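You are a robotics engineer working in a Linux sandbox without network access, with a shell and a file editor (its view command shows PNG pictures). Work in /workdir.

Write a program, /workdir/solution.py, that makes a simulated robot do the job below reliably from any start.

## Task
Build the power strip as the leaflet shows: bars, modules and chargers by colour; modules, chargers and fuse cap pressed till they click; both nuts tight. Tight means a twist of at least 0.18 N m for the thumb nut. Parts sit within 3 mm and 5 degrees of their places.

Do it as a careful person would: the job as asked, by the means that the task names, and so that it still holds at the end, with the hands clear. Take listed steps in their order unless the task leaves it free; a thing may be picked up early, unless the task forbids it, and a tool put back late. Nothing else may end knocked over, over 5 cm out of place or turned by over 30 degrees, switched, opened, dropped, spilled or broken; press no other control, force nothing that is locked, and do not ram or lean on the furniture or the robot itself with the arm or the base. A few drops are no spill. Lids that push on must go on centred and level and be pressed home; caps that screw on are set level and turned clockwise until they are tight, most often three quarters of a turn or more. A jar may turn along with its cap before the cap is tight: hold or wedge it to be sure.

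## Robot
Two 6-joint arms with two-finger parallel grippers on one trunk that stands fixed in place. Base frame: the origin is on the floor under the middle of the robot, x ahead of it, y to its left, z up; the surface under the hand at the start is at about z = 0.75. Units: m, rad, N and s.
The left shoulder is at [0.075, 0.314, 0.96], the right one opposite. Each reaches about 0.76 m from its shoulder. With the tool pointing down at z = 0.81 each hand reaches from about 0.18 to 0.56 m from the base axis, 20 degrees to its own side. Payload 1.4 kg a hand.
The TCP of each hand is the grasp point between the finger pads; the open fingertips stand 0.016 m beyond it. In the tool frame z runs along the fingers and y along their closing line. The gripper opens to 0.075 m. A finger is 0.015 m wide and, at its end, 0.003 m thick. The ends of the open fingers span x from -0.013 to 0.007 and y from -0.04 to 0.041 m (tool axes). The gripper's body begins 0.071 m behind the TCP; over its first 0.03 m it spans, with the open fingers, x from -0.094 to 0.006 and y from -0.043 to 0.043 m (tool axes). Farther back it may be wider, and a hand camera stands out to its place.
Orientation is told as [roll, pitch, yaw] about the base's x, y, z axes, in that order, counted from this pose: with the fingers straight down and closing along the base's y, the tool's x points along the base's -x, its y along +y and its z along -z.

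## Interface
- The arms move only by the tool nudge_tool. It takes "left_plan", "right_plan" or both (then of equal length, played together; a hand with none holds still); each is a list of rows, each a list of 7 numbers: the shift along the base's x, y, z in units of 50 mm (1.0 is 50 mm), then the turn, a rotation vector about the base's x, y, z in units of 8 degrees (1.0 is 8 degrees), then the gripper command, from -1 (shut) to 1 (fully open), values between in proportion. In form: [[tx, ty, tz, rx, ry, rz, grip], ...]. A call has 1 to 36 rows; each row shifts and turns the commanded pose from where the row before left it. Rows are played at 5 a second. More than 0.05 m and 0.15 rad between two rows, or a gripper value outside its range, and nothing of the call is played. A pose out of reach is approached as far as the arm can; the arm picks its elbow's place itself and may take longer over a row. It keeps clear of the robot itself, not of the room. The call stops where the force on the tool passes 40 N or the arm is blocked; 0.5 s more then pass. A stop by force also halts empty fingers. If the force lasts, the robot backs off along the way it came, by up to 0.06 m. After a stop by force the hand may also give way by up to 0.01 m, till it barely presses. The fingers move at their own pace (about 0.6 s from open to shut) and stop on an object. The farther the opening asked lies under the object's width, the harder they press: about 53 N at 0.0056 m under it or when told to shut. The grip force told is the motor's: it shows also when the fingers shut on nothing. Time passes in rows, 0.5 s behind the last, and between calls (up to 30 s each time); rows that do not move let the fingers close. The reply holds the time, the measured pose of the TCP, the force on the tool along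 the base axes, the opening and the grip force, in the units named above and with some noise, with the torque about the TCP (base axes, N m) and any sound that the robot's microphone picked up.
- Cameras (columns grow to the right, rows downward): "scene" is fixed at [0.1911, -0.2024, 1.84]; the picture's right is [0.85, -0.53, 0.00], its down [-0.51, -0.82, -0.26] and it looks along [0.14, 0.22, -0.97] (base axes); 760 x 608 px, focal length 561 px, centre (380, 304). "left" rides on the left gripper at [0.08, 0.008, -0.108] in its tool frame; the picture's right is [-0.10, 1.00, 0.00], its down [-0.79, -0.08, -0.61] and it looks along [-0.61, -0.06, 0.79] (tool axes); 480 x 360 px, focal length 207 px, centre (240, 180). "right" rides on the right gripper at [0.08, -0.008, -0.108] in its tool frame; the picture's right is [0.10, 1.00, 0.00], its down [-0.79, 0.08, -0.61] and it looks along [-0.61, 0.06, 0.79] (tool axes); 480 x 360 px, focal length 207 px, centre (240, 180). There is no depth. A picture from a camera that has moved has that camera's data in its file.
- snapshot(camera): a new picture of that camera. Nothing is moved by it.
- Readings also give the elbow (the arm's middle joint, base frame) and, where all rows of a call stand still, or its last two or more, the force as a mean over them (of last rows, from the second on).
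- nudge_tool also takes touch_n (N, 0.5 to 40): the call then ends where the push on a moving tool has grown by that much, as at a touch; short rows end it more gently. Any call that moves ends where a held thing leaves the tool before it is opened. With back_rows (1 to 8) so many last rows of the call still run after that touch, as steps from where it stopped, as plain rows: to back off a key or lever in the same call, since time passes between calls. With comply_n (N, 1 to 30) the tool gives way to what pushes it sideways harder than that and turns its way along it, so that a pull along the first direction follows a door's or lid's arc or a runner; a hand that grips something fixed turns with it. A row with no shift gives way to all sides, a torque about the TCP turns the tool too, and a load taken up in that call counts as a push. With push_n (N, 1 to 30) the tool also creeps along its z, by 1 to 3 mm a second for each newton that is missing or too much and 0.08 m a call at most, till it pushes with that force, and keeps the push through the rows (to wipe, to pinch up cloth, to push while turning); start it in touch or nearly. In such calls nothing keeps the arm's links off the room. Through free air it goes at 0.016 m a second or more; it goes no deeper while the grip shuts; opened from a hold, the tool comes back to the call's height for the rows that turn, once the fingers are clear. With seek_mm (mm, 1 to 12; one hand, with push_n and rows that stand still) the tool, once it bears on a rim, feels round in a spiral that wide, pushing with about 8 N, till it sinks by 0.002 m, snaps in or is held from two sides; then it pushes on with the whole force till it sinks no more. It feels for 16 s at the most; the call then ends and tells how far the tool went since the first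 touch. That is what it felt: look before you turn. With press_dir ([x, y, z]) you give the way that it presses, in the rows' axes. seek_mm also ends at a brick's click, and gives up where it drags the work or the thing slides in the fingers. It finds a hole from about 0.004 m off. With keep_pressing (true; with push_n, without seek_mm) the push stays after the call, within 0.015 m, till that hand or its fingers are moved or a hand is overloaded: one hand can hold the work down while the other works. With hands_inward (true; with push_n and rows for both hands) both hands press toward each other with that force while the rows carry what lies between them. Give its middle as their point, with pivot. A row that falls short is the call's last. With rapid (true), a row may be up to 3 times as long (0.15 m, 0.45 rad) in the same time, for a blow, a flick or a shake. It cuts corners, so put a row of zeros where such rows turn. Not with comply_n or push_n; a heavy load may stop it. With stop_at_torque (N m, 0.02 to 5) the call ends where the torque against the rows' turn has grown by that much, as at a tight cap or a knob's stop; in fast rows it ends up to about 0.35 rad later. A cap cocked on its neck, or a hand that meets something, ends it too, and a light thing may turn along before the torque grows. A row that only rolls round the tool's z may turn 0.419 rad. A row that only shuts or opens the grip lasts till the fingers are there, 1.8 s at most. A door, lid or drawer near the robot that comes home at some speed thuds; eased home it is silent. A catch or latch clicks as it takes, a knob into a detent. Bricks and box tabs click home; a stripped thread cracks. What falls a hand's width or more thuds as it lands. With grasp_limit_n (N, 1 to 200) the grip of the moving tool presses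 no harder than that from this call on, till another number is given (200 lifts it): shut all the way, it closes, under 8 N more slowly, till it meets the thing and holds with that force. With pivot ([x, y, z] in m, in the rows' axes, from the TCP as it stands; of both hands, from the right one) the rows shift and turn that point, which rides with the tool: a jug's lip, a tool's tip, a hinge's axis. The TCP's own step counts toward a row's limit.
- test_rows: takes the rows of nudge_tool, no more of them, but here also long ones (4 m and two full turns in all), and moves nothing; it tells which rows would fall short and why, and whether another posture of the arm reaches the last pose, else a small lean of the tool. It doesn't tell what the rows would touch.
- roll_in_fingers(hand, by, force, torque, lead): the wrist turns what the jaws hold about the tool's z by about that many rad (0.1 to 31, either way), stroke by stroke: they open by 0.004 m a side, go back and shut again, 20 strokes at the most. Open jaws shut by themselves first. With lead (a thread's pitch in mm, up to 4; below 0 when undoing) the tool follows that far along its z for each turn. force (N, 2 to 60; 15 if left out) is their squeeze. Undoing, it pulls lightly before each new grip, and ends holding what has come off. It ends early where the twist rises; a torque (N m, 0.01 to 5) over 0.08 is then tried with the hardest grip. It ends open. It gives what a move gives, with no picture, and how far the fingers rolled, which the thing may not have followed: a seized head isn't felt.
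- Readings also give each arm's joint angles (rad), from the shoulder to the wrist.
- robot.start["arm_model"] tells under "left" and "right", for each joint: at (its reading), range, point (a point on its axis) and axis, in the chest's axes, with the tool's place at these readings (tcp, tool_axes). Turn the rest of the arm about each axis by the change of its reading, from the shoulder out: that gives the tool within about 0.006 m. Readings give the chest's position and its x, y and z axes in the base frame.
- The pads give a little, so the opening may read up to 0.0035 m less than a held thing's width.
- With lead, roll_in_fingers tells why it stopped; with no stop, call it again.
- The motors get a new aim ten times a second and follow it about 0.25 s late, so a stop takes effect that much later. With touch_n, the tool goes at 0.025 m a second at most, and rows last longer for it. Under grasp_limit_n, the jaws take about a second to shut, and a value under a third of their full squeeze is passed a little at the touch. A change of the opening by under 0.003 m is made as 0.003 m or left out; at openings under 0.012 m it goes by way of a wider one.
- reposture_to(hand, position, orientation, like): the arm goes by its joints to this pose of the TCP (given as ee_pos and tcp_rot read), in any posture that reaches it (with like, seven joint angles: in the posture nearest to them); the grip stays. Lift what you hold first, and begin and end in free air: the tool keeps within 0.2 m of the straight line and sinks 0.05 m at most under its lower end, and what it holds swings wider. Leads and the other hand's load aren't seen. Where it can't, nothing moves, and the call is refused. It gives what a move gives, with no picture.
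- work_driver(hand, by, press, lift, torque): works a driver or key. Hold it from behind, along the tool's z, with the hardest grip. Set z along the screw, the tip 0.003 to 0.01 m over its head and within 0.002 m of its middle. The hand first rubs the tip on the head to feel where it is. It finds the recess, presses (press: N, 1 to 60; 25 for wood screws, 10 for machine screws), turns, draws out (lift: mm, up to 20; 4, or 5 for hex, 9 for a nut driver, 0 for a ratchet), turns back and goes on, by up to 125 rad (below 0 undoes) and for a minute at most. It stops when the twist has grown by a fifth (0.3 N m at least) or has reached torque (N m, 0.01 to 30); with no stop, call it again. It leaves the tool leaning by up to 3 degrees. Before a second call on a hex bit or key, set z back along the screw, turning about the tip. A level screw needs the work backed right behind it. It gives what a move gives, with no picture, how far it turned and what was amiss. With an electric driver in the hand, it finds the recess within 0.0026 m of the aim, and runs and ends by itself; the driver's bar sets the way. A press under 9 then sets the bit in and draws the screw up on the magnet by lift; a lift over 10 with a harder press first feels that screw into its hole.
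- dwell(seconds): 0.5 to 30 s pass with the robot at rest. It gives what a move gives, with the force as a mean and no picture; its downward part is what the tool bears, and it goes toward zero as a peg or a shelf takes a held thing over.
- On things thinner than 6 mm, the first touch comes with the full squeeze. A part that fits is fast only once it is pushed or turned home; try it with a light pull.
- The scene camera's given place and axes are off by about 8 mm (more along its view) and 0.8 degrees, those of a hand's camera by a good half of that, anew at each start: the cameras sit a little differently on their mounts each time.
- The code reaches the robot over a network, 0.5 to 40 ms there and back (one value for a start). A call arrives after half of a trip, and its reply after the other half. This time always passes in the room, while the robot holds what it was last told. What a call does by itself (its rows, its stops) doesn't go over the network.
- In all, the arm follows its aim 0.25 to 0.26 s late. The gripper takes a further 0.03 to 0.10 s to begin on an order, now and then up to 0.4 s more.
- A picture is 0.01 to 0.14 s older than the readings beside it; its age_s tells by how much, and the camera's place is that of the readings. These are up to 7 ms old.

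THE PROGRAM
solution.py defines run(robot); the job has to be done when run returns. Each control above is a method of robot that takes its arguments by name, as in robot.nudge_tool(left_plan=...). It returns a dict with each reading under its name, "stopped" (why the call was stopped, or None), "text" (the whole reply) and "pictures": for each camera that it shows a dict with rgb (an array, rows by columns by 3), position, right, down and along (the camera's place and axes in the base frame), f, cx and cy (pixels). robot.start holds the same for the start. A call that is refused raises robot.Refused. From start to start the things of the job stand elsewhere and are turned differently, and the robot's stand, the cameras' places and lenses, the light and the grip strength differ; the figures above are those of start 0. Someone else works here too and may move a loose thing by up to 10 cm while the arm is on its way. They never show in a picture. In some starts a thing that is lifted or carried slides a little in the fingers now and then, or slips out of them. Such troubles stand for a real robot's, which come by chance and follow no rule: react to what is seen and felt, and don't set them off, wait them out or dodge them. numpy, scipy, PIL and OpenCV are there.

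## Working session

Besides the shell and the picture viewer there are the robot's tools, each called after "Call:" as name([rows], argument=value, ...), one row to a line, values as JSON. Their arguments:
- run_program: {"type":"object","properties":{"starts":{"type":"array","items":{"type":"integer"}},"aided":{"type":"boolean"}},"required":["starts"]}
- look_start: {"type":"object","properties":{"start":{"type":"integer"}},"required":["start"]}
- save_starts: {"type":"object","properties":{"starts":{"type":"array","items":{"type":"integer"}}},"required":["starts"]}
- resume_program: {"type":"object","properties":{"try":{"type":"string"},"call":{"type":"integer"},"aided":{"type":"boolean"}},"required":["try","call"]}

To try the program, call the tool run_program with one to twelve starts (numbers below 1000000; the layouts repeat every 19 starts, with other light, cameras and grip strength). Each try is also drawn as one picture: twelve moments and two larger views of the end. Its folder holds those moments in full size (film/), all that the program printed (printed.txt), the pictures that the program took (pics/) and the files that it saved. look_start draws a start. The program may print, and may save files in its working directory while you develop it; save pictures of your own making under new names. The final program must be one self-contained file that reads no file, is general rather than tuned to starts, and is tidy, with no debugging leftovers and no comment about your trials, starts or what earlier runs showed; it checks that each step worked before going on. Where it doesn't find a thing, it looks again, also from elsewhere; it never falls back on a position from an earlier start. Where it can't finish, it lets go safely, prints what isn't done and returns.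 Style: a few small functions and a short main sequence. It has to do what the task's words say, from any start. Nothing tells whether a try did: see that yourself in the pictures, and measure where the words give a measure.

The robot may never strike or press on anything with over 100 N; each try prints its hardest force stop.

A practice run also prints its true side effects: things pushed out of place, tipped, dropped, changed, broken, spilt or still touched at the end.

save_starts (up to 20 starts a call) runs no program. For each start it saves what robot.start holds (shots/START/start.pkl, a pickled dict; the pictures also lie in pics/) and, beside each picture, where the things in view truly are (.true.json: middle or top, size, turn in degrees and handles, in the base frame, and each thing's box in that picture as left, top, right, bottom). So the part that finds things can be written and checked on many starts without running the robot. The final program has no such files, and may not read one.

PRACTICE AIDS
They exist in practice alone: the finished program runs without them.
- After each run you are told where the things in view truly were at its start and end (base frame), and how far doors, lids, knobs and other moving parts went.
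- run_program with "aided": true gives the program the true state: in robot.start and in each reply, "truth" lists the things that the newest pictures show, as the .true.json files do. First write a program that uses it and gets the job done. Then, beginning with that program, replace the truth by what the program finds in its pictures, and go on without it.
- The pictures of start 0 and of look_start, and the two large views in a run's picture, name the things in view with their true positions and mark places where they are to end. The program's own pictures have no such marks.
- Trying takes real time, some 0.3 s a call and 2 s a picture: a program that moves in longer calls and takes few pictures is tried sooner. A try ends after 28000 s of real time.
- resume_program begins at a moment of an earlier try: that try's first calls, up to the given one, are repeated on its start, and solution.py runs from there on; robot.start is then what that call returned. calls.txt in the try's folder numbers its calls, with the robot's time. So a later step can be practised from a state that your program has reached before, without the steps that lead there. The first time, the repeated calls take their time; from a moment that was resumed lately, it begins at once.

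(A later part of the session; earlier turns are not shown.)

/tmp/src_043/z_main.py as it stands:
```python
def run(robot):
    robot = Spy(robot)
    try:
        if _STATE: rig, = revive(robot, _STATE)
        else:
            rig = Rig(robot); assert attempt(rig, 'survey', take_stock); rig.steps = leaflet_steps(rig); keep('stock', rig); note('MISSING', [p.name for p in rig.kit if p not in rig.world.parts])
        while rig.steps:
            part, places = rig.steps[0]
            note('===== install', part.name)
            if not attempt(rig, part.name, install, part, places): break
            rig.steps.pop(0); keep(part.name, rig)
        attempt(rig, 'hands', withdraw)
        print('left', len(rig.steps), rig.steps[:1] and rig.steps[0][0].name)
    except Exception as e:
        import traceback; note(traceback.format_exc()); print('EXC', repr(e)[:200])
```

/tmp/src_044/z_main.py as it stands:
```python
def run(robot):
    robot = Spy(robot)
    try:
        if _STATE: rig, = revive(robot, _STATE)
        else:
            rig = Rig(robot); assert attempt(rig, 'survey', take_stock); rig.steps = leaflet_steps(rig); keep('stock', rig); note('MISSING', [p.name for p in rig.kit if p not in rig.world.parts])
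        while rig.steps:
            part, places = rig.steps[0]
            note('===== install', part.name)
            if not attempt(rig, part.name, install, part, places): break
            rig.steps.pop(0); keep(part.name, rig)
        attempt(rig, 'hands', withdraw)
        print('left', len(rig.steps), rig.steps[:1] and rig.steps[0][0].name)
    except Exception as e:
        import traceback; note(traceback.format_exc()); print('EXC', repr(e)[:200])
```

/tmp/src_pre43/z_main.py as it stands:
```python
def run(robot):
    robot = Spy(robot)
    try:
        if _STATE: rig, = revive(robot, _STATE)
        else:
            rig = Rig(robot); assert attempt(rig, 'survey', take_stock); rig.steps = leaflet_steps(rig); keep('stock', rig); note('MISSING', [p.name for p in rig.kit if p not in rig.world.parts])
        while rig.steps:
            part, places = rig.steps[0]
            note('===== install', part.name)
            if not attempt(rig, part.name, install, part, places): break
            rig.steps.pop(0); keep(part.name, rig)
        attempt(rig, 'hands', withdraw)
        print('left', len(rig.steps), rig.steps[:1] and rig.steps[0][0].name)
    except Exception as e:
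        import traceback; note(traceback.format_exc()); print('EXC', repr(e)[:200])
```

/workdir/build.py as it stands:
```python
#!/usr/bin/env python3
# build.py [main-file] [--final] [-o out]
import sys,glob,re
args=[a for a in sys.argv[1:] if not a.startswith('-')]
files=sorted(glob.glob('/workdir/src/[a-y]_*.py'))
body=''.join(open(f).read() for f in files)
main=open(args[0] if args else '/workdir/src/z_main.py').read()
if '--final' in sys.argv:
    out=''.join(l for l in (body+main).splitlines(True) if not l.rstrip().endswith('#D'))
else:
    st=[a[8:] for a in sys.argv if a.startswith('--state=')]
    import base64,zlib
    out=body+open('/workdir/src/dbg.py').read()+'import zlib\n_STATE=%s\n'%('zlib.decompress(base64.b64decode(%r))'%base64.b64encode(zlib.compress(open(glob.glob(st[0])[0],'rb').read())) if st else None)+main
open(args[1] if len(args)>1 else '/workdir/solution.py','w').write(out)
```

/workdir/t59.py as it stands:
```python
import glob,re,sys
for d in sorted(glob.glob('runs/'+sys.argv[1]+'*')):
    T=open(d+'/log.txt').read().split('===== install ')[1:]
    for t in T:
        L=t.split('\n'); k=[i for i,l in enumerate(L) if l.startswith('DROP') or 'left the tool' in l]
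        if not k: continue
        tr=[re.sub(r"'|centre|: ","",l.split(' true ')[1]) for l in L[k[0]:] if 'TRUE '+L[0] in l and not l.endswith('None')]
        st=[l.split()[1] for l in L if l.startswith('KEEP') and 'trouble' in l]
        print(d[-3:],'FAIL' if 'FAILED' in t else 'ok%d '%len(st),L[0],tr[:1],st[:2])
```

Call:
run_program(starts=[152,153,156,161,162,165,166,168], aided=true)

```text
start 152: the program ran to its end; ended at 1186 s after 983 calls; force stops 0; side effects: none; picture: runs/044_start152/film.png
truly, at the start (base frame, m): strip chassis middle [0.388, 0.122, 0.784], turned -87.0 degrees; brown bus bar middle [0.576, 0.296, 0.759], turned -89.0 degrees; green bus bar middle [0.529, 0.314, 0.761], turned -87.0 degrees; blue bus bar middle [0.463, 0.31, 0.761], turned -87.0 degrees; module deck middle [0.517, -0.082, 0.766], turned -87.0 degrees; face plate middle [0.284, 0.111, 0.764], turned -86.0 degrees; end block middle [0.284, -0.13, 0.76], turned -94.0 degrees; end block middle [0.309, -0.353, 0.76], turned -137.0 degrees; cartridge fuse middle [0.398, 0.457, 0.769], turned -87.0 degrees; fuse module middle [0.312, 0.491, 0.766], turned -101.0 degrees; lamp module middle [0.322, 0.386, 0.765], turned -96.0 degrees; white socket module middle [0.217, 0.502, 0.764], turned 0.0 degrees; red socket module middle [0.403, 0.379, 0.764], turned -71.0 degrees; blue socket module middle [0.247, 0.415, 0.764], turned 38.0 degrees; usb module middle [0.317, 0.575, 0.764], turned 4.0 degrees; thumb nut middle [0.26, -0.281, 0.758], turned 48.0 degrees
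truly, at the end (base frame, m): strip chassis middle [0.388, 0.122, 0.784], turned -87.0 degrees; brown bus bar middle [0.369, 0.122, 0.767], turned -87.0 degrees; module deck middle [0.388, 0.123, 0.782], turned -87.0 degrees; face plate middle [0.284, 0.111, 0.764], turned -86.0 degrees; end block middle [0.309, -0.353, 0.76], turned -137.0 degrees; cartridge fuse middle [0.41, 0.392, 0.794], turned -100.0 degrees; fuse module middle [0.382, 0.247, 0.799], turned -87.0 degrees; lamp module middle [0.322, 0.386, 0.765], turned -96.0 degrees; white socket module middle [0.217, 0.502, 0.764], turned 0.0 degrees; red socket module middle [0.403, 0.379, 0.764], turned -71.0 degrees; blue socket module middle [0.247, 0.415, 0.764], turned 38.0 degrees; usb module middle [0.317, 0.575, 0.764], turned 4.0 degrees; thumb nut middle [0.26, -0.281, 0.758], turned 48.0 degrees; thumb nut middle [0.289, -0.228, 0.758], turned -80.0 degrees; fuse cap middle [0.382, 0.247, 0.823], turned -160.0 degrees; white test charger middle [0.429, -0.256, 0.761], turned 133.0 degrees
brown bar: dropped
green bar: dropped
blue bar: dropped
deck: dropped
fuse: dropped
fuse: no hand can bring it to its place
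fuse: it is not where it was
fuse: the fingers did not close on it
fuse: the fingers did not close on it
fuse: the fingers did not close on it
fuse: the fingers did not close on it
fuse: the fingers did not close on it
FAILED fuse
fuse cap: dropped
fuse cap: it does not go in
left 0 []

start 153: the program ran to its end; ended at 1221 s after 701 calls; force stops 0; side effects: none; picture: runs/044_start153/film.png
truly, at the start (base frame, m): strip chassis middle [0.538, -0.029, 0.784], turned -87.0 degrees; brown bus bar middle [0.646, 0.162, 0.761], turned -87.0 degrees; green bus bar middle [0.679, 0.164, 0.761], turned -87.0 degrees; blue bus bar middle [0.613, 0.16, 0.761], turned -87.0 degrees; module deck middle [0.669, -0.192, 0.766], turned -91.0 degrees; face plate middle [0.398, -0.034, 0.764], turned -84.0 degrees; end block middle [0.415, -0.278, 0.76], turned 153.0 degrees; end block middle [0.659, -0.435, 0.76], turned -161.0 degrees; cartridge fuse middle [0.548, 0.307, 0.769], turned -87.0 degrees; fuse module middle [0.436, 0.306, 0.766], turned -79.0 degrees; lamp module middle [0.477, 0.236, 0.765], turned -167.0 degrees; white socket module middle [0.453, 0.374, 0.764], turned -83.0 degrees; red socket module middle [0.546, 0.254, 0.764], turned -78.0 degrees; blue socket module middle [0.385, 0.213, 0.764], turned -64.0 degrees; usb module middle [0.531, 0.388, 0.764], turned -131.0 degrees; thumb nut middle [0.573, -0.317, 0.758], turned -107.0 degrees
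truly, at the end (base frame, m): strip chassis middle [0.538, -0.029, 0.784], turned -87.0 degrees; brown bus bar middle [0.519, -0.031, 0.767], turned -87.0 degrees; module deck middle [0.537, -0.029, 0.782], turned -87.0 degrees; face plate middle [0.398, -0.034, 0.764], turned -84.0 degrees; end block middle [0.415, -0.278, 0.76], turned 153.0 degrees; end block middle [0.659, -0.435, 0.76], turned -161.0 degrees; cartridge fuse middle [0.558, 0.257, 0.781], turned -5.0 degrees; fuse module middle [0.531, 0.096, 0.799], turned -87.0 degrees; lamp module middle [0.477, 0.236, 0.765], turned -167.0 degrees; white socket module middle [0.453, 0.374, 0.764], turned -83.0 degrees; red socket module middle [0.546, 0.254, 0.764], turned -79.0 degrees; blue socket module middle [0.385, 0.213, 0.764], turned -64.0 degrees; usb module middle [0.531, 0.388, 0.764], turned -131.0 degrees; thumb nut middle [0.573, -0.317, 0.758], turned -107.0 degrees; thumb nut middle [0.462, -0.516, 0.758], turned -116.0 degrees; fuse cap middle [0.778, 0.179, 0.761], turned 127.0 degrees
brown bar: dropped
green bar: the arm was stopped
blue bar: dropped
deck: dropped
fuse: dropped
fuse: no hand can bring it to its place
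fuse: it is not where it was
fuse: no hand can bring it to its place
fuse: the hand cannot get there
fuse: no hand can bring it to its place
fuse: it is not where it was
fuse: no hand can bring it to its place
FAILED fuse
fuse cap: dropped
fuse cap: no hand can bring it to its place
fuse cap: no hand can bring it to its place
fuse cap: no hand can bring it to its place
fuse cap: no hand can bring it to its place
fuse cap: no hand can bring it to its place
fuse cap: no hand can bring it to its place
fuse cap: no hand can bring it to its place
FAILED fuse cap
left 0 []

start 156: the program ran to its end; ended at 784 s after 596 calls; force stops 0; side effects: none; picture: runs/044_start156/film.png
truly, at the start (base frame, m): strip chassis middle [0.384, 0.123, 0.784], turned -88.0 degrees; brown bus bar middle [0.496, 0.312, 0.761], turned -87.0 degrees; green bus bar middle [0.529, 0.314, 0.761], turned -87.0 degrees; blue bus bar middle [0.463, 0.31, 0.761], turned -87.0 degrees; module deck middle [0.56, -0.044, 0.766], turned -86.0 degrees; face plate middle [0.276, 0.113, 0.764], turned -84.0 degrees; end block middle [0.258, -0.125, 0.76], turned 9.0 degrees; end block middle [0.323, -0.195, 0.76], turned -4.0 degrees; cartridge fuse middle [0.398, 0.457, 0.769], turned -87.0 degrees; fuse module middle [0.318, 0.441, 0.766], turned -169.0 degrees; lamp module middle [0.325, 0.373, 0.765], turned -92.0 degrees; white socket module middle [0.219, 0.55, 0.764], turned 151.0 degrees; red socket module middle [0.399, 0.367, 0.764], turned -81.0 degrees; blue socket module middle [0.246, 0.394, 0.764], turned -170.0 degrees; usb module middle [0.471, 0.631, 0.764], turned -97.0 degrees; thumb nut middle [0.436, -0.174, 0.758], turned -150.0 degrees
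truly, at the end (base frame, m): strip chassis middle [0.384, 0.123, 0.784], turned -88.0 degrees; brown bus bar middle [0.365, 0.121, 0.767], turned 92.0 degrees; module deck middle [0.384, 0.124, 0.782], turned -88.0 degrees; face plate middle [0.276, 0.113, 0.764], turned -84.0 degrees; end block middle [0.258, -0.125, 0.76], turned 9.0 degrees; end block middle [0.323, -0.195, 0.76], turned -4.0 degrees; fuse module middle [0.38, 0.249, 0.799], turned 93.0 degrees; lamp module middle [0.325, 0.373, 0.765], turned -92.0 degrees; red socket module middle [0.399, 0.367, 0.764], turned -81.0 degrees; usb module middle [0.471, 0.631, 0.764], turned -97.0 degrees; thumb nut middle [0.436, -0.174, 0.758], turned -150.0 degrees; thumb nut middle [0.278, -0.321, 0.758], turned 65.0 degrees; fuse cap middle [0.379, 0.249, 0.824], turned 17.0 degrees; white test charger middle [0.54, -0.301, 0.761], turned 65.0 degrees; red test charger middle [0.379, -0.106, 0.762], turned 93.0 degrees; blue test charger middle [0.445, -0.282, 0.761], turned -59.0 degrees
brown bar: dropped
green bar: dropped
blue bar: dropped
deck: dropped
fuse: dropped
fuse cap: dropped
left 0 []

start 161: the program ran to its end; ended at 1706 s after 1245 calls; force stops 0; side effects: none; picture: runs/044_start161/film.png
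truly, at the start (base frame, m): strip chassis middle [0.476, 0.035, 0.784], turned -87.0 degrees; brown bus bar middle [0.596, 0.212, 0.761], turned -87.0 degrees; green bus bar middle [0.636, 0.21, 0.761], turned -87.0 degrees; blue bus bar middle [0.563, 0.21, 0.761], turned -87.0 degrees; module deck middle [0.624, -0.187, 0.766], turned -91.0 degrees; face plate middle [0.373, 0.015, 0.764], turned -87.0 degrees; end block middle [0.377, -0.221, 0.76], turned -59.0 degrees; end block middle [0.372, -0.405, 0.76], turned -64.0 degrees; cartridge fuse middle [0.498, 0.357, 0.769], turned -87.0 degrees; fuse module middle [0.387, 0.356, 0.766], turned -93.0 degrees; lamp module middle [0.425, 0.292, 0.765], turned -88.0 degrees; white socket module middle [0.442, 0.433, 0.764], turned 121.0 degrees; red socket module middle [0.505, 0.311, 0.765], turned 74.0 degrees; blue socket module middle [0.355, 0.273, 0.764], turned -95.0 degrees; usb module middle [0.573, 0.496, 0.764], turned 81.0 degrees; thumb nut middle [0.542, -0.282, 0.758], turned 87.0 degrees
truly, at the end (base frame, m): strip chassis middle [0.476, 0.035, 0.784], turned -87.0 degrees; brown bus bar middle [0.457, 0.036, 0.767], turned -87.0 degrees; module deck middle [0.476, 0.035, 0.782], turned -87.0 degrees; face plate middle [0.476, 0.035, 0.805], turned -87.0 degrees; end block middle [0.467, 0.207, 0.793], turned -88.0 degrees; end block middle [0.484, -0.136, 0.793], turned 93.0 degrees; cartridge fuse middle [0.476, 0.261, 0.753], turned 175.0 degrees; fuse module middle [0.47, 0.16, 0.799], turned -87.0 degrees; white socket module middle [0.442, 0.433, 0.764], turned 121.0 degrees; red socket module middle [0.505, 0.311, 0.765], turned 74.0 degrees; thumb nut middle [0.516, -0.284,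 0.758], turned 103.0 degrees; thumb nut middle [0.515, -0.464, 0.758], turned 130.0 degrees; fuse cap middle [0.47, 0.16, 0.823], turned -136.0 degrees; white test charger middle [0.473, -0.373, 0.784], turned -87.0 degrees; red test charger middle [0.467, -0.257, 0.784], turned -87.0 degrees; blue test charger middle [0.47, -0.315, 0.784], turned -87.0 degrees
brown bar: dropped
green bar: dropped
deck: dropped
end block: the arm was stopped
face plate: dropped
fuse: dropped
fuse: it is not where it was
fuse: it is not where it was
fuse: no hand can bring it to its place
fuse: no hand can bring it to its place
fuse: no hand can bring it to its place
fuse: it is not where it was
fuse: no hand can bring it to its place
FAILED fuse
fuse cap: dropped
fuse cap: it cannot be taken the right way round
fuse cap: it does not go in
left 0 []

start 162: the program ran to its end; ended at 1417 s after 851 calls; force stops 0; side effects: none; picture: runs/044_start162/film.png
truly, at the start (base frame, m): strip chassis middle [0.488, 0.121, 0.784], turned -87.0 degrees; brown bus bar middle [0.596, 0.312, 0.761], turned -87.0 degrees; green bus bar middle [0.678, 0.267, 0.759], turned -99.0 degrees; blue bus bar middle [0.563, 0.31, 0.761], turned -87.0 degrees; module deck middle [0.622, -0.085, 0.766], turned -90.0 degrees; face plate middle [0.372, 0.109, 0.764], turned -86.0 degrees; end block middle [0.389, -0.133, 0.76], turned -92.0 degrees; end block middle [0.39, -0.351, 0.76], turned -104.0 degrees; cartridge fuse middle [0.498, 0.457, 0.769], turned -87.0 degrees; fuse module middle [0.435, 0.49, 0.766], turned -44.0 degrees; lamp module middle [0.412, 0.399, 0.765], turned -67.0 degrees; white socket module middle [0.337, 0.458, 0.764], turned -25.0 degrees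; red socket module middle [0.51, 0.398, 0.764], turned 1.0 degrees; blue socket module middle [0.341, 0.384, 0.764], turned -90.0 degrees; usb module middle [0.331, 0.593, 0.764], turned -124.0 degrees; thumb nut middle [0.463, -0.107, 0.758], turned -19.0 degrees
truly, at the end (base frame, m): strip chassis middle [0.488, 0.121, 0.784], turned -87.0 degrees; brown bus bar middle [0.469, 0.119, 0.767], turned -87.0 degrees; module deck middle [0.487, 0.121, 0.782], turned -87.0 degrees; face plate middle [0.423, 0.11, 0.76], turned -87.0 degrees; end block middle [0.478, 0.294, 0.793], turned -87.0 degrees; end block middle [0.496, -0.05, 0.793], turned -87.0 degrees; fuse module middle [0.481, 0.246, 0.799], turned -87.0 degrees; lamp module middle [0.412, 0.399, 0.765], turned -67.0 degrees; white socket module middle [0.337, 0.458, 0.764], turned -25.0 degrees; red socket module middle [0.51, 0.398, 0.764], turned 1.0 degrees; blue socket module middle [0.341, 0.384, 0.764], turned -90.0 degrees; thumb nut middle [0.463, -0.107, 0.758], turned -19.0 degrees; thumb nut middle [0.337, -0.23, 0.758], turned -62.0 degrees; fuse cap middle [0.481, 0.246, 0.823], turned 120.0 degrees; white test charger middle [0.392, -0.267, 0.761], turned 89.0 degrees; red test charger middle [0.532, -0.135, 0.761], turned 102.0 degrees
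brown bar: dropped
green bar: dropped
blue bar: dropped
face plate: dropped
face plate: it was not found
face plate: it was not found
face plate: it was not found
face plate: it is not where it was
face plate: it was not found
face plate: no hand can bring it to its place
face plate: no hand can bring it to its place
FAILED face plate
fuse: dropped
fuse cap: dropped
left 0 []

start 165: the program ran to its end; ended at 1606 s after 1030 calls; force stops 0; side effects: none; picture: runs/044_start165/film.png
truly, at the start (base frame, m): strip chassis middle [0.388, -0.029, 0.784], turned -87.0 degrees; brown bus bar middle [0.496, 0.162, 0.761], turned -87.0 degrees; green bus bar middle [0.585, 0.119, 0.759], turned -95.0 degrees; blue bus bar middle [0.463, 0.16, 0.761], turned -87.0 degrees; module deck middle [0.512, -0.228, 0.766], turned -89.0 degrees; face plate middle [0.28, -0.027, 0.764], turned -88.0 degrees; end block middle [0.274, -0.348, 0.76], turned 143.0 degrees; end block middle [0.329, -0.432, 0.76], turned -175.0 degrees; cartridge fuse middle [0.398, 0.307, 0.769], turned -87.0 degrees; fuse module middle [0.317, 0.34, 0.766], turned -91.0 degrees; lamp module middle [0.324, 0.236, 0.765], turned -77.0 degrees; white socket module middle [0.223, 0.295, 0.764], turned -21.0 degrees; red socket module middle [0.402, 0.222, 0.764], turned -94.0 degrees; blue socket module middle [0.25, 0.225, 0.764], turned -78.0 degrees; usb module middle [0.253, 0.395, 0.764], turned -174.0 degrees; thumb nut middle [0.427, -0.391, 0.758], turned -132.0 degrees
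truly, at the end (base frame, m): strip chassis middle [0.388, -0.029, 0.784], turned -87.0 degrees; brown bus bar middle [0.368, -0.031, 0.767], turned -87.0 degrees; module deck middle [0.388, -0.028, 0.782], turned -87.0 degrees; face plate middle [0.389, -0.028, 0.805], turned -87.0 degrees; end block middle [0.379, 0.142, 0.793], turned -86.0 degrees; end block middle [0.396, -0.2, 0.793], turned -88.0 degrees; cartridge fuse middle [0.411, 0.229, 0.794], turned -104.0 degrees; fuse module middle [0.382, 0.096, 0.799], turned -87.0 degrees; lamp module middle [0.324, 0.236, 0.765], turned -77.0 degrees; white socket module middle [0.223, 0.295, 0.764], turned -21.0 degrees; red socket module middle [0.402, 0.222, 0.764], turned -94.0 degrees; blue socket module middle [0.25, 0.225, 0.764], turned -78.0 degrees; usb module middle [0.253, 0.395, 0.764], turned -174.0 degrees; thumb nut middle [0.427, -0.391, 0.758], turned -132.0 degrees; thumb nut middle [0.281, -0.463, 0.758], turned -134.0 degrees; fuse cap middle [0.382, 0.096, 0.823], turned -169.0 degrees
brown bar: dropped
green bar: dropped
green bar: the arm was stopped
green bar: no hand can bring it to its place
green bar: no hand can bring it to its place
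blue bar: dropped
deck: dropped
face plate: dropped
face plate: no hand can bring it to its place
fuse: dropped
fuse: no hand can bring it to its place
fuse: it is not where it was
fuse: no hand can bring it to its place
fuse: no hand can bring it to its place
fuse: no hand can bring it to its place
fuse: it is not where it was
fuse: the fingers did not close on it
FAILED fuse
fuse cap: dropped
left 0 []

start 166: the program ran to its end; ended at 1821 s after 1085 calls; force stops 0; side effects: none; picture: runs/044_start166/film.png
truly, at the start (base frame, m): strip chassis middle [0.438, -0.079, 0.784], turned -87.0 degrees; brown bus bar middle [0.546, 0.112, 0.761], turned -87.0 degrees; green bus bar middle [0.6, 0.087, 0.76], turned -95.0 degrees; blue bus bar middle [0.513, 0.11, 0.761], turned -87.0 degrees; module deck middle [0.582, -0.284, 0.766], turned -89.0 degrees; face plate middle [0.309, -0.13, 0.764], turned -86.0 degrees; end block middle [0.333, -0.42, 0.76], turned -42.0 degrees; end block middle [0.325, -0.551, 0.76], turned 32.0 degrees; fuse module middle [0.306, 0.227, 0.766], turned -67.0 degrees; lamp module middle [0.385, 0.21, 0.765], turned -106.0 degrees; white socket module middle [0.292, 0.324, 0.764], turned 56.0 degrees; red socket module middle [0.452, 0.178, 0.764], turned 2.0 degrees; blue socket module middle [0.299, 0.116, 0.764], turned -112.0 degrees; usb module middle [0.42, 0.343, 0.764], turned -43.0 degrees; thumb nut middle [0.516, -0.558, 0.758], turned -10.0 degrees; thumb nut middle [0.426, -0.548, 0.758], turned -3.0 degrees
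truly, at the end (base frame, m): strip chassis middle [0.438, -0.079, 0.784], turned -87.0 degrees; brown bus bar middle [0.531, 0.067, 0.753], turned -86.0 degrees; module deck middle [0.438, -0.079, 0.782], turned -87.0 degrees; face plate middle [0.438, -0.079, 0.805], turned 93.0 degrees; end block middle [0.429, 0.093, 0.793], turned 93.0 degrees; end block middle [0.448, -0.251, 0.793], turned 93.0 degrees; cartridge fuse middle [0.463, 0.115, 0.761], turned -178.0 degrees; fuse module middle [0.431, 0.046, 0.799], turned -87.0 degrees; red socket module middle [0.452, 0.178, 0.764], turned 2.0 degrees; blue socket module middle [0.299, 0.116, 0.764], turned -112.0 degrees; usb module middle [0.42, 0.343, 0.764], turned -43.0 degrees; thumb nut middle [0.516, -0.558, 0.758], turned -10.0 degrees; thumb nut middle [0.426, -0.548, 0.758], turned -3.0 degrees; fuse cap middle [0.431, 0.046, 0.823], turned 20.0 degrees; white test charger middle [0.423, -0.473, 0.784], turned -87.0 degrees; red test charger middle [0.428, -0.296, 0.761], turned -43.0 degrees
brown bar: dropped
brown bar: no hand can bring it to its place
brown bar: no hand can bring it to its place
brown bar: the fingers did not close on it
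brown bar: no hand can bring it to its place
brown bar: no hand can bring it to its place
brown bar: no hand can bring it to its place
brown bar: the arm was stopped
FAILED brown bar
green bar: dropped
blue bar: dropped
face plate: dropped
fuse: dropped
fuse: the fingers did not close on it
fuse: it is not where it was
fuse: no hand can bring it to its place
fuse: it was not found
fuse: it was not found
fuse: it is not where it was
fuse: it was not found
FAILED fuse
fuse cap: dropped
left 0 []

start 168: the program ran to its end; ended at 3199 s after 4187 calls; force stops 0; side effects: none; picture: runs/044_start168/film.png
truly, at the start (base frame, m): strip chassis middle [0.48, 0.046, 0.784], turned -87.0 degrees; brown bus bar middle [0.596, 0.262, 0.761], turned -87.0 degrees; green bus bar middle [0.629, 0.264, 0.761], turned -87.0 degrees; blue bus bar middle [0.563, 0.26, 0.761], turned -87.0 degrees; module deck middle [0.617, -0.132, 0.766], turned -87.0 degrees; face plate middle [0.373, 0.065, 0.764], turned -87.0 degrees; end block middle [0.367, -0.322, 0.76], turned 156.0 degrees; end block middle [0.367, -0.172, 0.76], turned -96.0 degrees; fuse module middle [0.401, 0.388, 0.766], turned -90.0 degrees; lamp module middle [0.43, 0.3, 0.765], turned -89.0 degrees; white socket module middle [0.323, 0.412, 0.764], turned 2.0 degrees; red socket module middle [0.498, 0.316, 0.764], turned -75.0 degrees; blue socket module middle [0.317, 0.34, 0.764], turned -87.0 degrees; usb module middle [0.406, 0.49, 0.764], turned -85.0 degrees; thumb nut middle [0.619, -0.378, 0.758], turned -70.0 degrees; thumb nut middle [0.54, -0.271, 0.758], turned 121.0 degrees
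truly, at the end (base frame, m): strip chassis middle [0.475, 0.046, 0.784], turned -86.0 degrees; green bus bar middle [0.493, 0.037, 0.777], turned -84.0 degrees; module deck middle [0.459, 0.05, 0.805], turned -86.0 degrees; face plate middle [0.373, 0.065, 0.764], turned -87.0 degrees; end block middle [0.367, -0.322, 0.76], turned 156.0 degrees; end block middle [0.367, -0.172, 0.76], turned -96.0 degrees; fuse module middle [0.401, 0.388, 0.766], turned -90.0 degrees; lamp module middle [0.43, 0.3, 0.765], turned -89.0 degrees; white socket module middle [0.323, 0.412, 0.764], turned 2.0 degrees; red socket module middle [0.498, 0.316, 0.764], turned -75.0 degrees; blue socket module middle [0.317, 0.34, 0.764], turned -87.0 degrees; usb module middle [0.406, 0.49, 0.764], turned -85.0 degrees; thumb nut middle [0.619, -0.378, 0.758], turned -70.0 degrees; thumb nut middle [0.54, -0.271, 0.758], turned 121.0 degrees; fuse cap middle [0.488, 0.553, 0.762], turned -157.0 degrees; white test charger middle [0.551, -0.403, 0.761], turned 97.0 degrees
brown bar: dropped
green bar: dropped
green bar: it does not go in
green bar: it does not go in
green bar: it does not go in
green bar: it does not go in
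green bar: it does not go in
green bar: it does not go in
green bar: it does not go in
FAILED green bar
blue bar: it is not where it was
blue bar: no hand can bring it to its place
blue bar: it is not where it was
blue bar: the hand cannot get there
blue bar: no hand can bring it to its place
blue bar: it does not go in
blue bar: it does not go in
blue bar: it has missed its clips
FAILED blue bar
deck: dropped
deck: the arm was stopped
deck: it does not go in
deck: it does not go in
deck: it does not go in
deck: it does not go in
deck: it does not go in
deck: it does not go in
FAILED deck
left 4 deck
```

```bash
cd /workdir && export OMP_NUM_THREADS=1 && python3 build.py && ls && wc -l src/*.py && python3 t59.py 044 | head -120
```

```text
ba.pkl
ba.py
build.py
dims.json
e1.py
e2.py
e3.py
e4.py
e5.py
e6.py
e7.py
ed.py
exp
fing.pkl
fing.py
ins.py
lay.py
lg
lib.py
log.txt
models.py
mv.py
pics
pl.py
res.pkl
rp.py
runs
sh.py
shots
sm
solution.py
sr.py
src
st
start0
t1.py
t10.py
t11.py
t12.py
t13.py
t14.py
t15.py
t16.py
t17.py
t18.py
t19.py
t2.py
t20.py
t21.py
t22.py
t23.py
t24.py
t25.py
t26.py
t27.py
t28.py
t3.py
t30.py
t31.py
t32.py
t33.py
t34.py
t35.py
t36.py
t37.py
t38.py
t39.py
t4.py
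t40.py
t41.py
t42.py
t43.py
t44.py
t45.py
t46.py
t47.py
t48.py
t49.py
t5.py
t50.py
t51.py
t52.py
t53.py
t54.py
t55.py
t56.py
t57.py
t58.py
t59.py
t6.py
t60.py
t61.py
t62.py
t63.py
t64.py
t65.py
t66.py
t67.py
t68.py
t69.py
t7.py
t8.py
t9.py
tr.py
v
   106 src/a_geo.py
    71 src/b_shape.py
   106 src/c_parts.py
   185 src/d_view.py
    72 src/dbg.py
   147 src/e_arm.py
   164 src/f_world.py
   108 src/g_motion.py
   230 src/h_find.py
   199 src/i_plan.py
   110 src/j_survey.py
   528 src/k_skills.py
    53 src/y_job.py
    11 src/z_final.py
    15 src/z_main.py
  2105 total
152 ok1  brown bar ['{[0.52, 0.239, 0.771], size[0.289, 0.003, 0.018], yaw-123.0, tilt90, foot_top_z[0.77, 0.773]}'] ['66']
152 ok1  green bar ['{[0.387, 0.123, 0.767], size[0.289, 0.003, 0.018], yaw-87.0, tilt0, foot_top_z[0.758, 0.776]}'] ['150']
152 ok1  blue bar ['{[0.457, 0.264, 0.757], size[0.289, 0.003, 0.018], yaw-115.0, tilt93, foot_top_z[0.752, 0.763]}'] ['248']
152 ok1  deck ['{[0.456, 0.021, 0.763], size[0.38, 0.056, 0.009], yaw-87.0, tilt19, foot_top_z[0.75, 0.777]}'] ['351']
152 FAIL fuse ['{[0.41, 0.392, 0.794], size[0.006, 0.006, 0.032], yaw-100.0, tilt0, foot_top_z[0.778, 0.81]}'] ['529', '559']
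152 ok2  fuse cap ['{[0.337, 0.486, 0.762], size[0.021, 0.021, 0.024], yaw-106.0, tilt0, foot_top_z[0.75, 0.774]}'] ['683', '897']
153 ok1  brown bar ['{[0.602, 0.086, 0.759], size[0.289, 0.003, 0.018], yaw-86.0, tilt0, foot_top_z[0.75, 0.768]}'] ['63']
153 ok1  green bar ['{[0.679, 0.164, 0.761], size[0.289, 0.003, 0.018], yaw-87.0, tilt0, foot_top_z[0.752, 0.77]}'] ['132']
153 ok1  blue bar ['{[0.588, 0.072, 0.759], size[0.289, 0.003, 0.018], yaw-87.0, tilt0, foot_top_z[0.75, 0.768]}'] ['213']
153 ok1  deck ['{[0.596, -0.097, 0.765], size[0.38, 0.056, 0.009], yaw-85.0, tilt5, foot_top_z[0.758, 0.772]}'] ['315']
153 FAIL fuse ['{[0.558, 0.257, 0.781], size[0.006, 0.006, 0.032], yaw-4.0, tilt90, foot_top_z[0.777, 0.785]}'] ['417', '433']
153 FAIL fuse cap ['{[0.682, 0.312, 0.761], size[0.021, 0.021, 0.024], yaw124.0, tilt90, foot_top_z[0.747, 0.774]}'] ['592', '604']
156 ok1  brown bar ['{[0.442, 0.205, 0.759], size[0.289, 0.003, 0.018], yaw-88.0, tilt0, foot_top_z[0.75, 0.768]}'] ['62']
156 ok1  green bar ['{[0.491, 0.242, 0.761], size[0.289, 0.003, 0.018], yaw-87.0, tilt0, foot_top_z[0.752, 0.77]}'] ['153']
156 ok1  blue bar ['{[0.456, 0.268, 0.761], size[0.289, 0.003, 0.018], yaw-87.0, tilt0, foot_top_z[0.752, 0.77]}'] ['226']
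156 ok1  deck ['{[0.476, 0.073, 0.766], size[0.38, 0.056, 0.009], yaw-84.0, tilt1, foot_top_z[0.76, 0.772]}'] ['309']
156 ok1  fuse ['{[0.407, 0.4, 0.766], size[0.006, 0.006, 0.032], yaw-94.0, tilt0, foot_top_z[0.75, 0.782]}'] ['418']
156 ok1  fuse cap ['{[0.389, 0.58, 0.762], size[0.021, 0.021, 0.024], yaw81.0, tilt0, foot_top_z[0.75, 0.774]}'] ['507']
161 ok1  brown bar ['{[0.593, 0.181, 0.757], size[0.289, 0.003, 0.018], yaw-96.0, tilt63, foot_top_z[0.752, 0.763]}'] ['62']
161 ok1  green bar ['{[0.551, 0.101, 0.759], size[0.289, 0.003, 0.018], yaw-87.0, tilt0, foot_top_z[0.75, 0.768]}'] ['147']
161 ok1  deck ['{[0.58, -0.105, 0.766], size[0.38, 0.056, 0.009], yaw-85.0, tilt0, foot_top_z[0.762, 0.771]}'] ['277']
161 ok1  end block ['{[0.404, -0.358, 0.767], size[0.034, 0.056, 0.02], yaw50.0, tilt90, foot_top_z[0.75, 0.784]}'] ['433']
161 ok1  face plate ['{[0.416, 0.019, 0.763], size[0.38, 0.058, 0.004], yaw-87.0, tilt6, foot_top_z[0.758, 0.768]}'] ['529']
161 FAIL fuse ['{[0.476, 0.261, 0.753], size[0.006, 0.006, 0.032], yaw175.0, tilt90, foot_top_z[0.75, 0.757]}'] ['640', '674']
161 ok3  fuse cap ['{[0.405, 0.346, 0.761], size[0.021, 0.021, 0.024], yaw57.0, tilt90, foot_top_z[0.75, 0.771]}'] ['799', '950']
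162 ok1  brown bar ['{[0.552, 0.269, 0.77], size[0.289, 0.003, 0.018], yaw-118.0, tilt96, foot_top_z[0.758, 0.782]}'] ['62']
162 ok1  green bar ['{[0.612, 0.197, 0.771], size[0.289, 0.003, 0.018], yaw-94.0, tilt4, foot_top_z[0.752, 0.79]}'] ['153']
162 ok1  blue bar ['{[0.537, 0.202, 0.759], size[0.289, 0.003, 0.018], yaw-87.0, tilt0, foot_top_z[0.75, 0.768]}'] ['232']
162 FAIL face plate ['{[0.423, 0.11, 0.76], size[0.38, 0.058, 0.004], yaw-87.0, tilt16, foot_top_z[0.75, 0.77]}'] ['465', '502']
162 ok1  fuse ['{[0.494, 0.281, 0.819], size[0.006, 0.006, 0.032], yaw-100.0, tilt0, foot_top_z[0.803, 0.835]}'] ['685']
162 ok1  fuse cap ['{[0.543, 0.518, 0.761], size[0.021, 0.021, 0.024], yaw-58.0, tilt90, foot_top_z[0.746, 0.775]}'] ['765']
165 ok1  brown bar ['{[0.44, 0.052, 0.759], size[0.289, 0.003, 0.018], yaw-87.0, tilt0, foot_top_z[0.75, 0.768]}'] ['62']
165 ok4  green bar ['{[0.548, 0.063, 0.753], size[0.289, 0.003, 0.018], yaw-125.0, tilt100, foot_top_z[0.75, 0.756]}'] ['142', '170']
165 ok1  blue bar ['{[0.457, 0.103, 0.761], size[0.289, 0.003, 0.018], yaw-87.0, tilt0, foot_top_z[0.752, 0.77]}'] ['294']
165 ok1  deck ['{[0.48, -0.147, 0.766], size[0.38, 0.056, 0.009], yaw-89.0, tilt0, foot_top_z[0.762, 0.771]}'] ['371']
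165 ok2  face plate ['{[0.304, -0.023, 0.759], size[0.38, 0.058, 0.004], yaw-88.0, tilt14, foot_top_z[0.75, 0.768]}'] ['590', '601']
165 FAIL fuse ['{[0.411, 0.229, 0.794], size[0.006, 0.006, 0.032], yaw-104.0, tilt0, foot_top_z[0.778, 0.81]}'] ['671', '703']
165 ok1  fuse cap ['{[0.337, 0.418, 0.761], size[0.021, 0.021, 0.024], yaw-91.0, tilt90, foot_top_z[0.746, 0.775]}'] ['900']
166 FAIL brown bar ['{[0.533, 0.062, 0.753], size[0.289, 0.003, 0.018], yaw-87.0, tilt90, foot_top_z[0.752, 0.755]}'] ['62', '74']
166 ok1  green bar ['{[0.531, 0.011, 0.764], size[0.289, 0.003, 0.018], yaw-99.0, tilt0, foot_top_z[0.755, 0.773]}'] ['233']
166 ok1  blue bar ['{[0.487, -0.012, 0.759], size[0.289, 0.003, 0.018], yaw-87.0, tilt0, foot_top_z[0.75, 0.768]}'] ['308']
166 ok1  face plate ['{[0.333, -0.112, 0.764], size[0.38, 0.058, 0.004], yaw-86.0, tilt0, foot_top_z[0.762, 0.766]}'] ['563']
166 FAIL fuse ['{[0.463, 0.115, 0.761], size[0.006, 0.006, 0.032], yaw-178.0, tilt89, foot_top_z[0.757, 0.765]}'] ['644', '710']
166 ok1  fuse cap ['{[0.308, 0.414, 0.761], size[0.021, 0.021, 0.024], yaw-38.0, tilt90, foot_top_z[0.746, 0.775]}'] ['958']
168 ok1  brown bar ['{[0.539, 0.213, 0.769], size[0.289, 0.003, 0.018], yaw-120.0, tilt95, foot_top_z[0.758, 0.779]}'] ['64']
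168 FAIL green bar ['{[0.347, -0.054, 0.857], size[0.289, 0.003, 0.018], yaw-142.0, tilt136, foot_top_z[0.846, 0.867]}'] ['155', '476']
168 FAIL deck ['{[0.549, -0.065, 0.762], size[0.38, 0.056, 0.009], yaw-87.0, tilt15, foot_top_z[0.75, 0.773]}'] ['2632', '2860']
```

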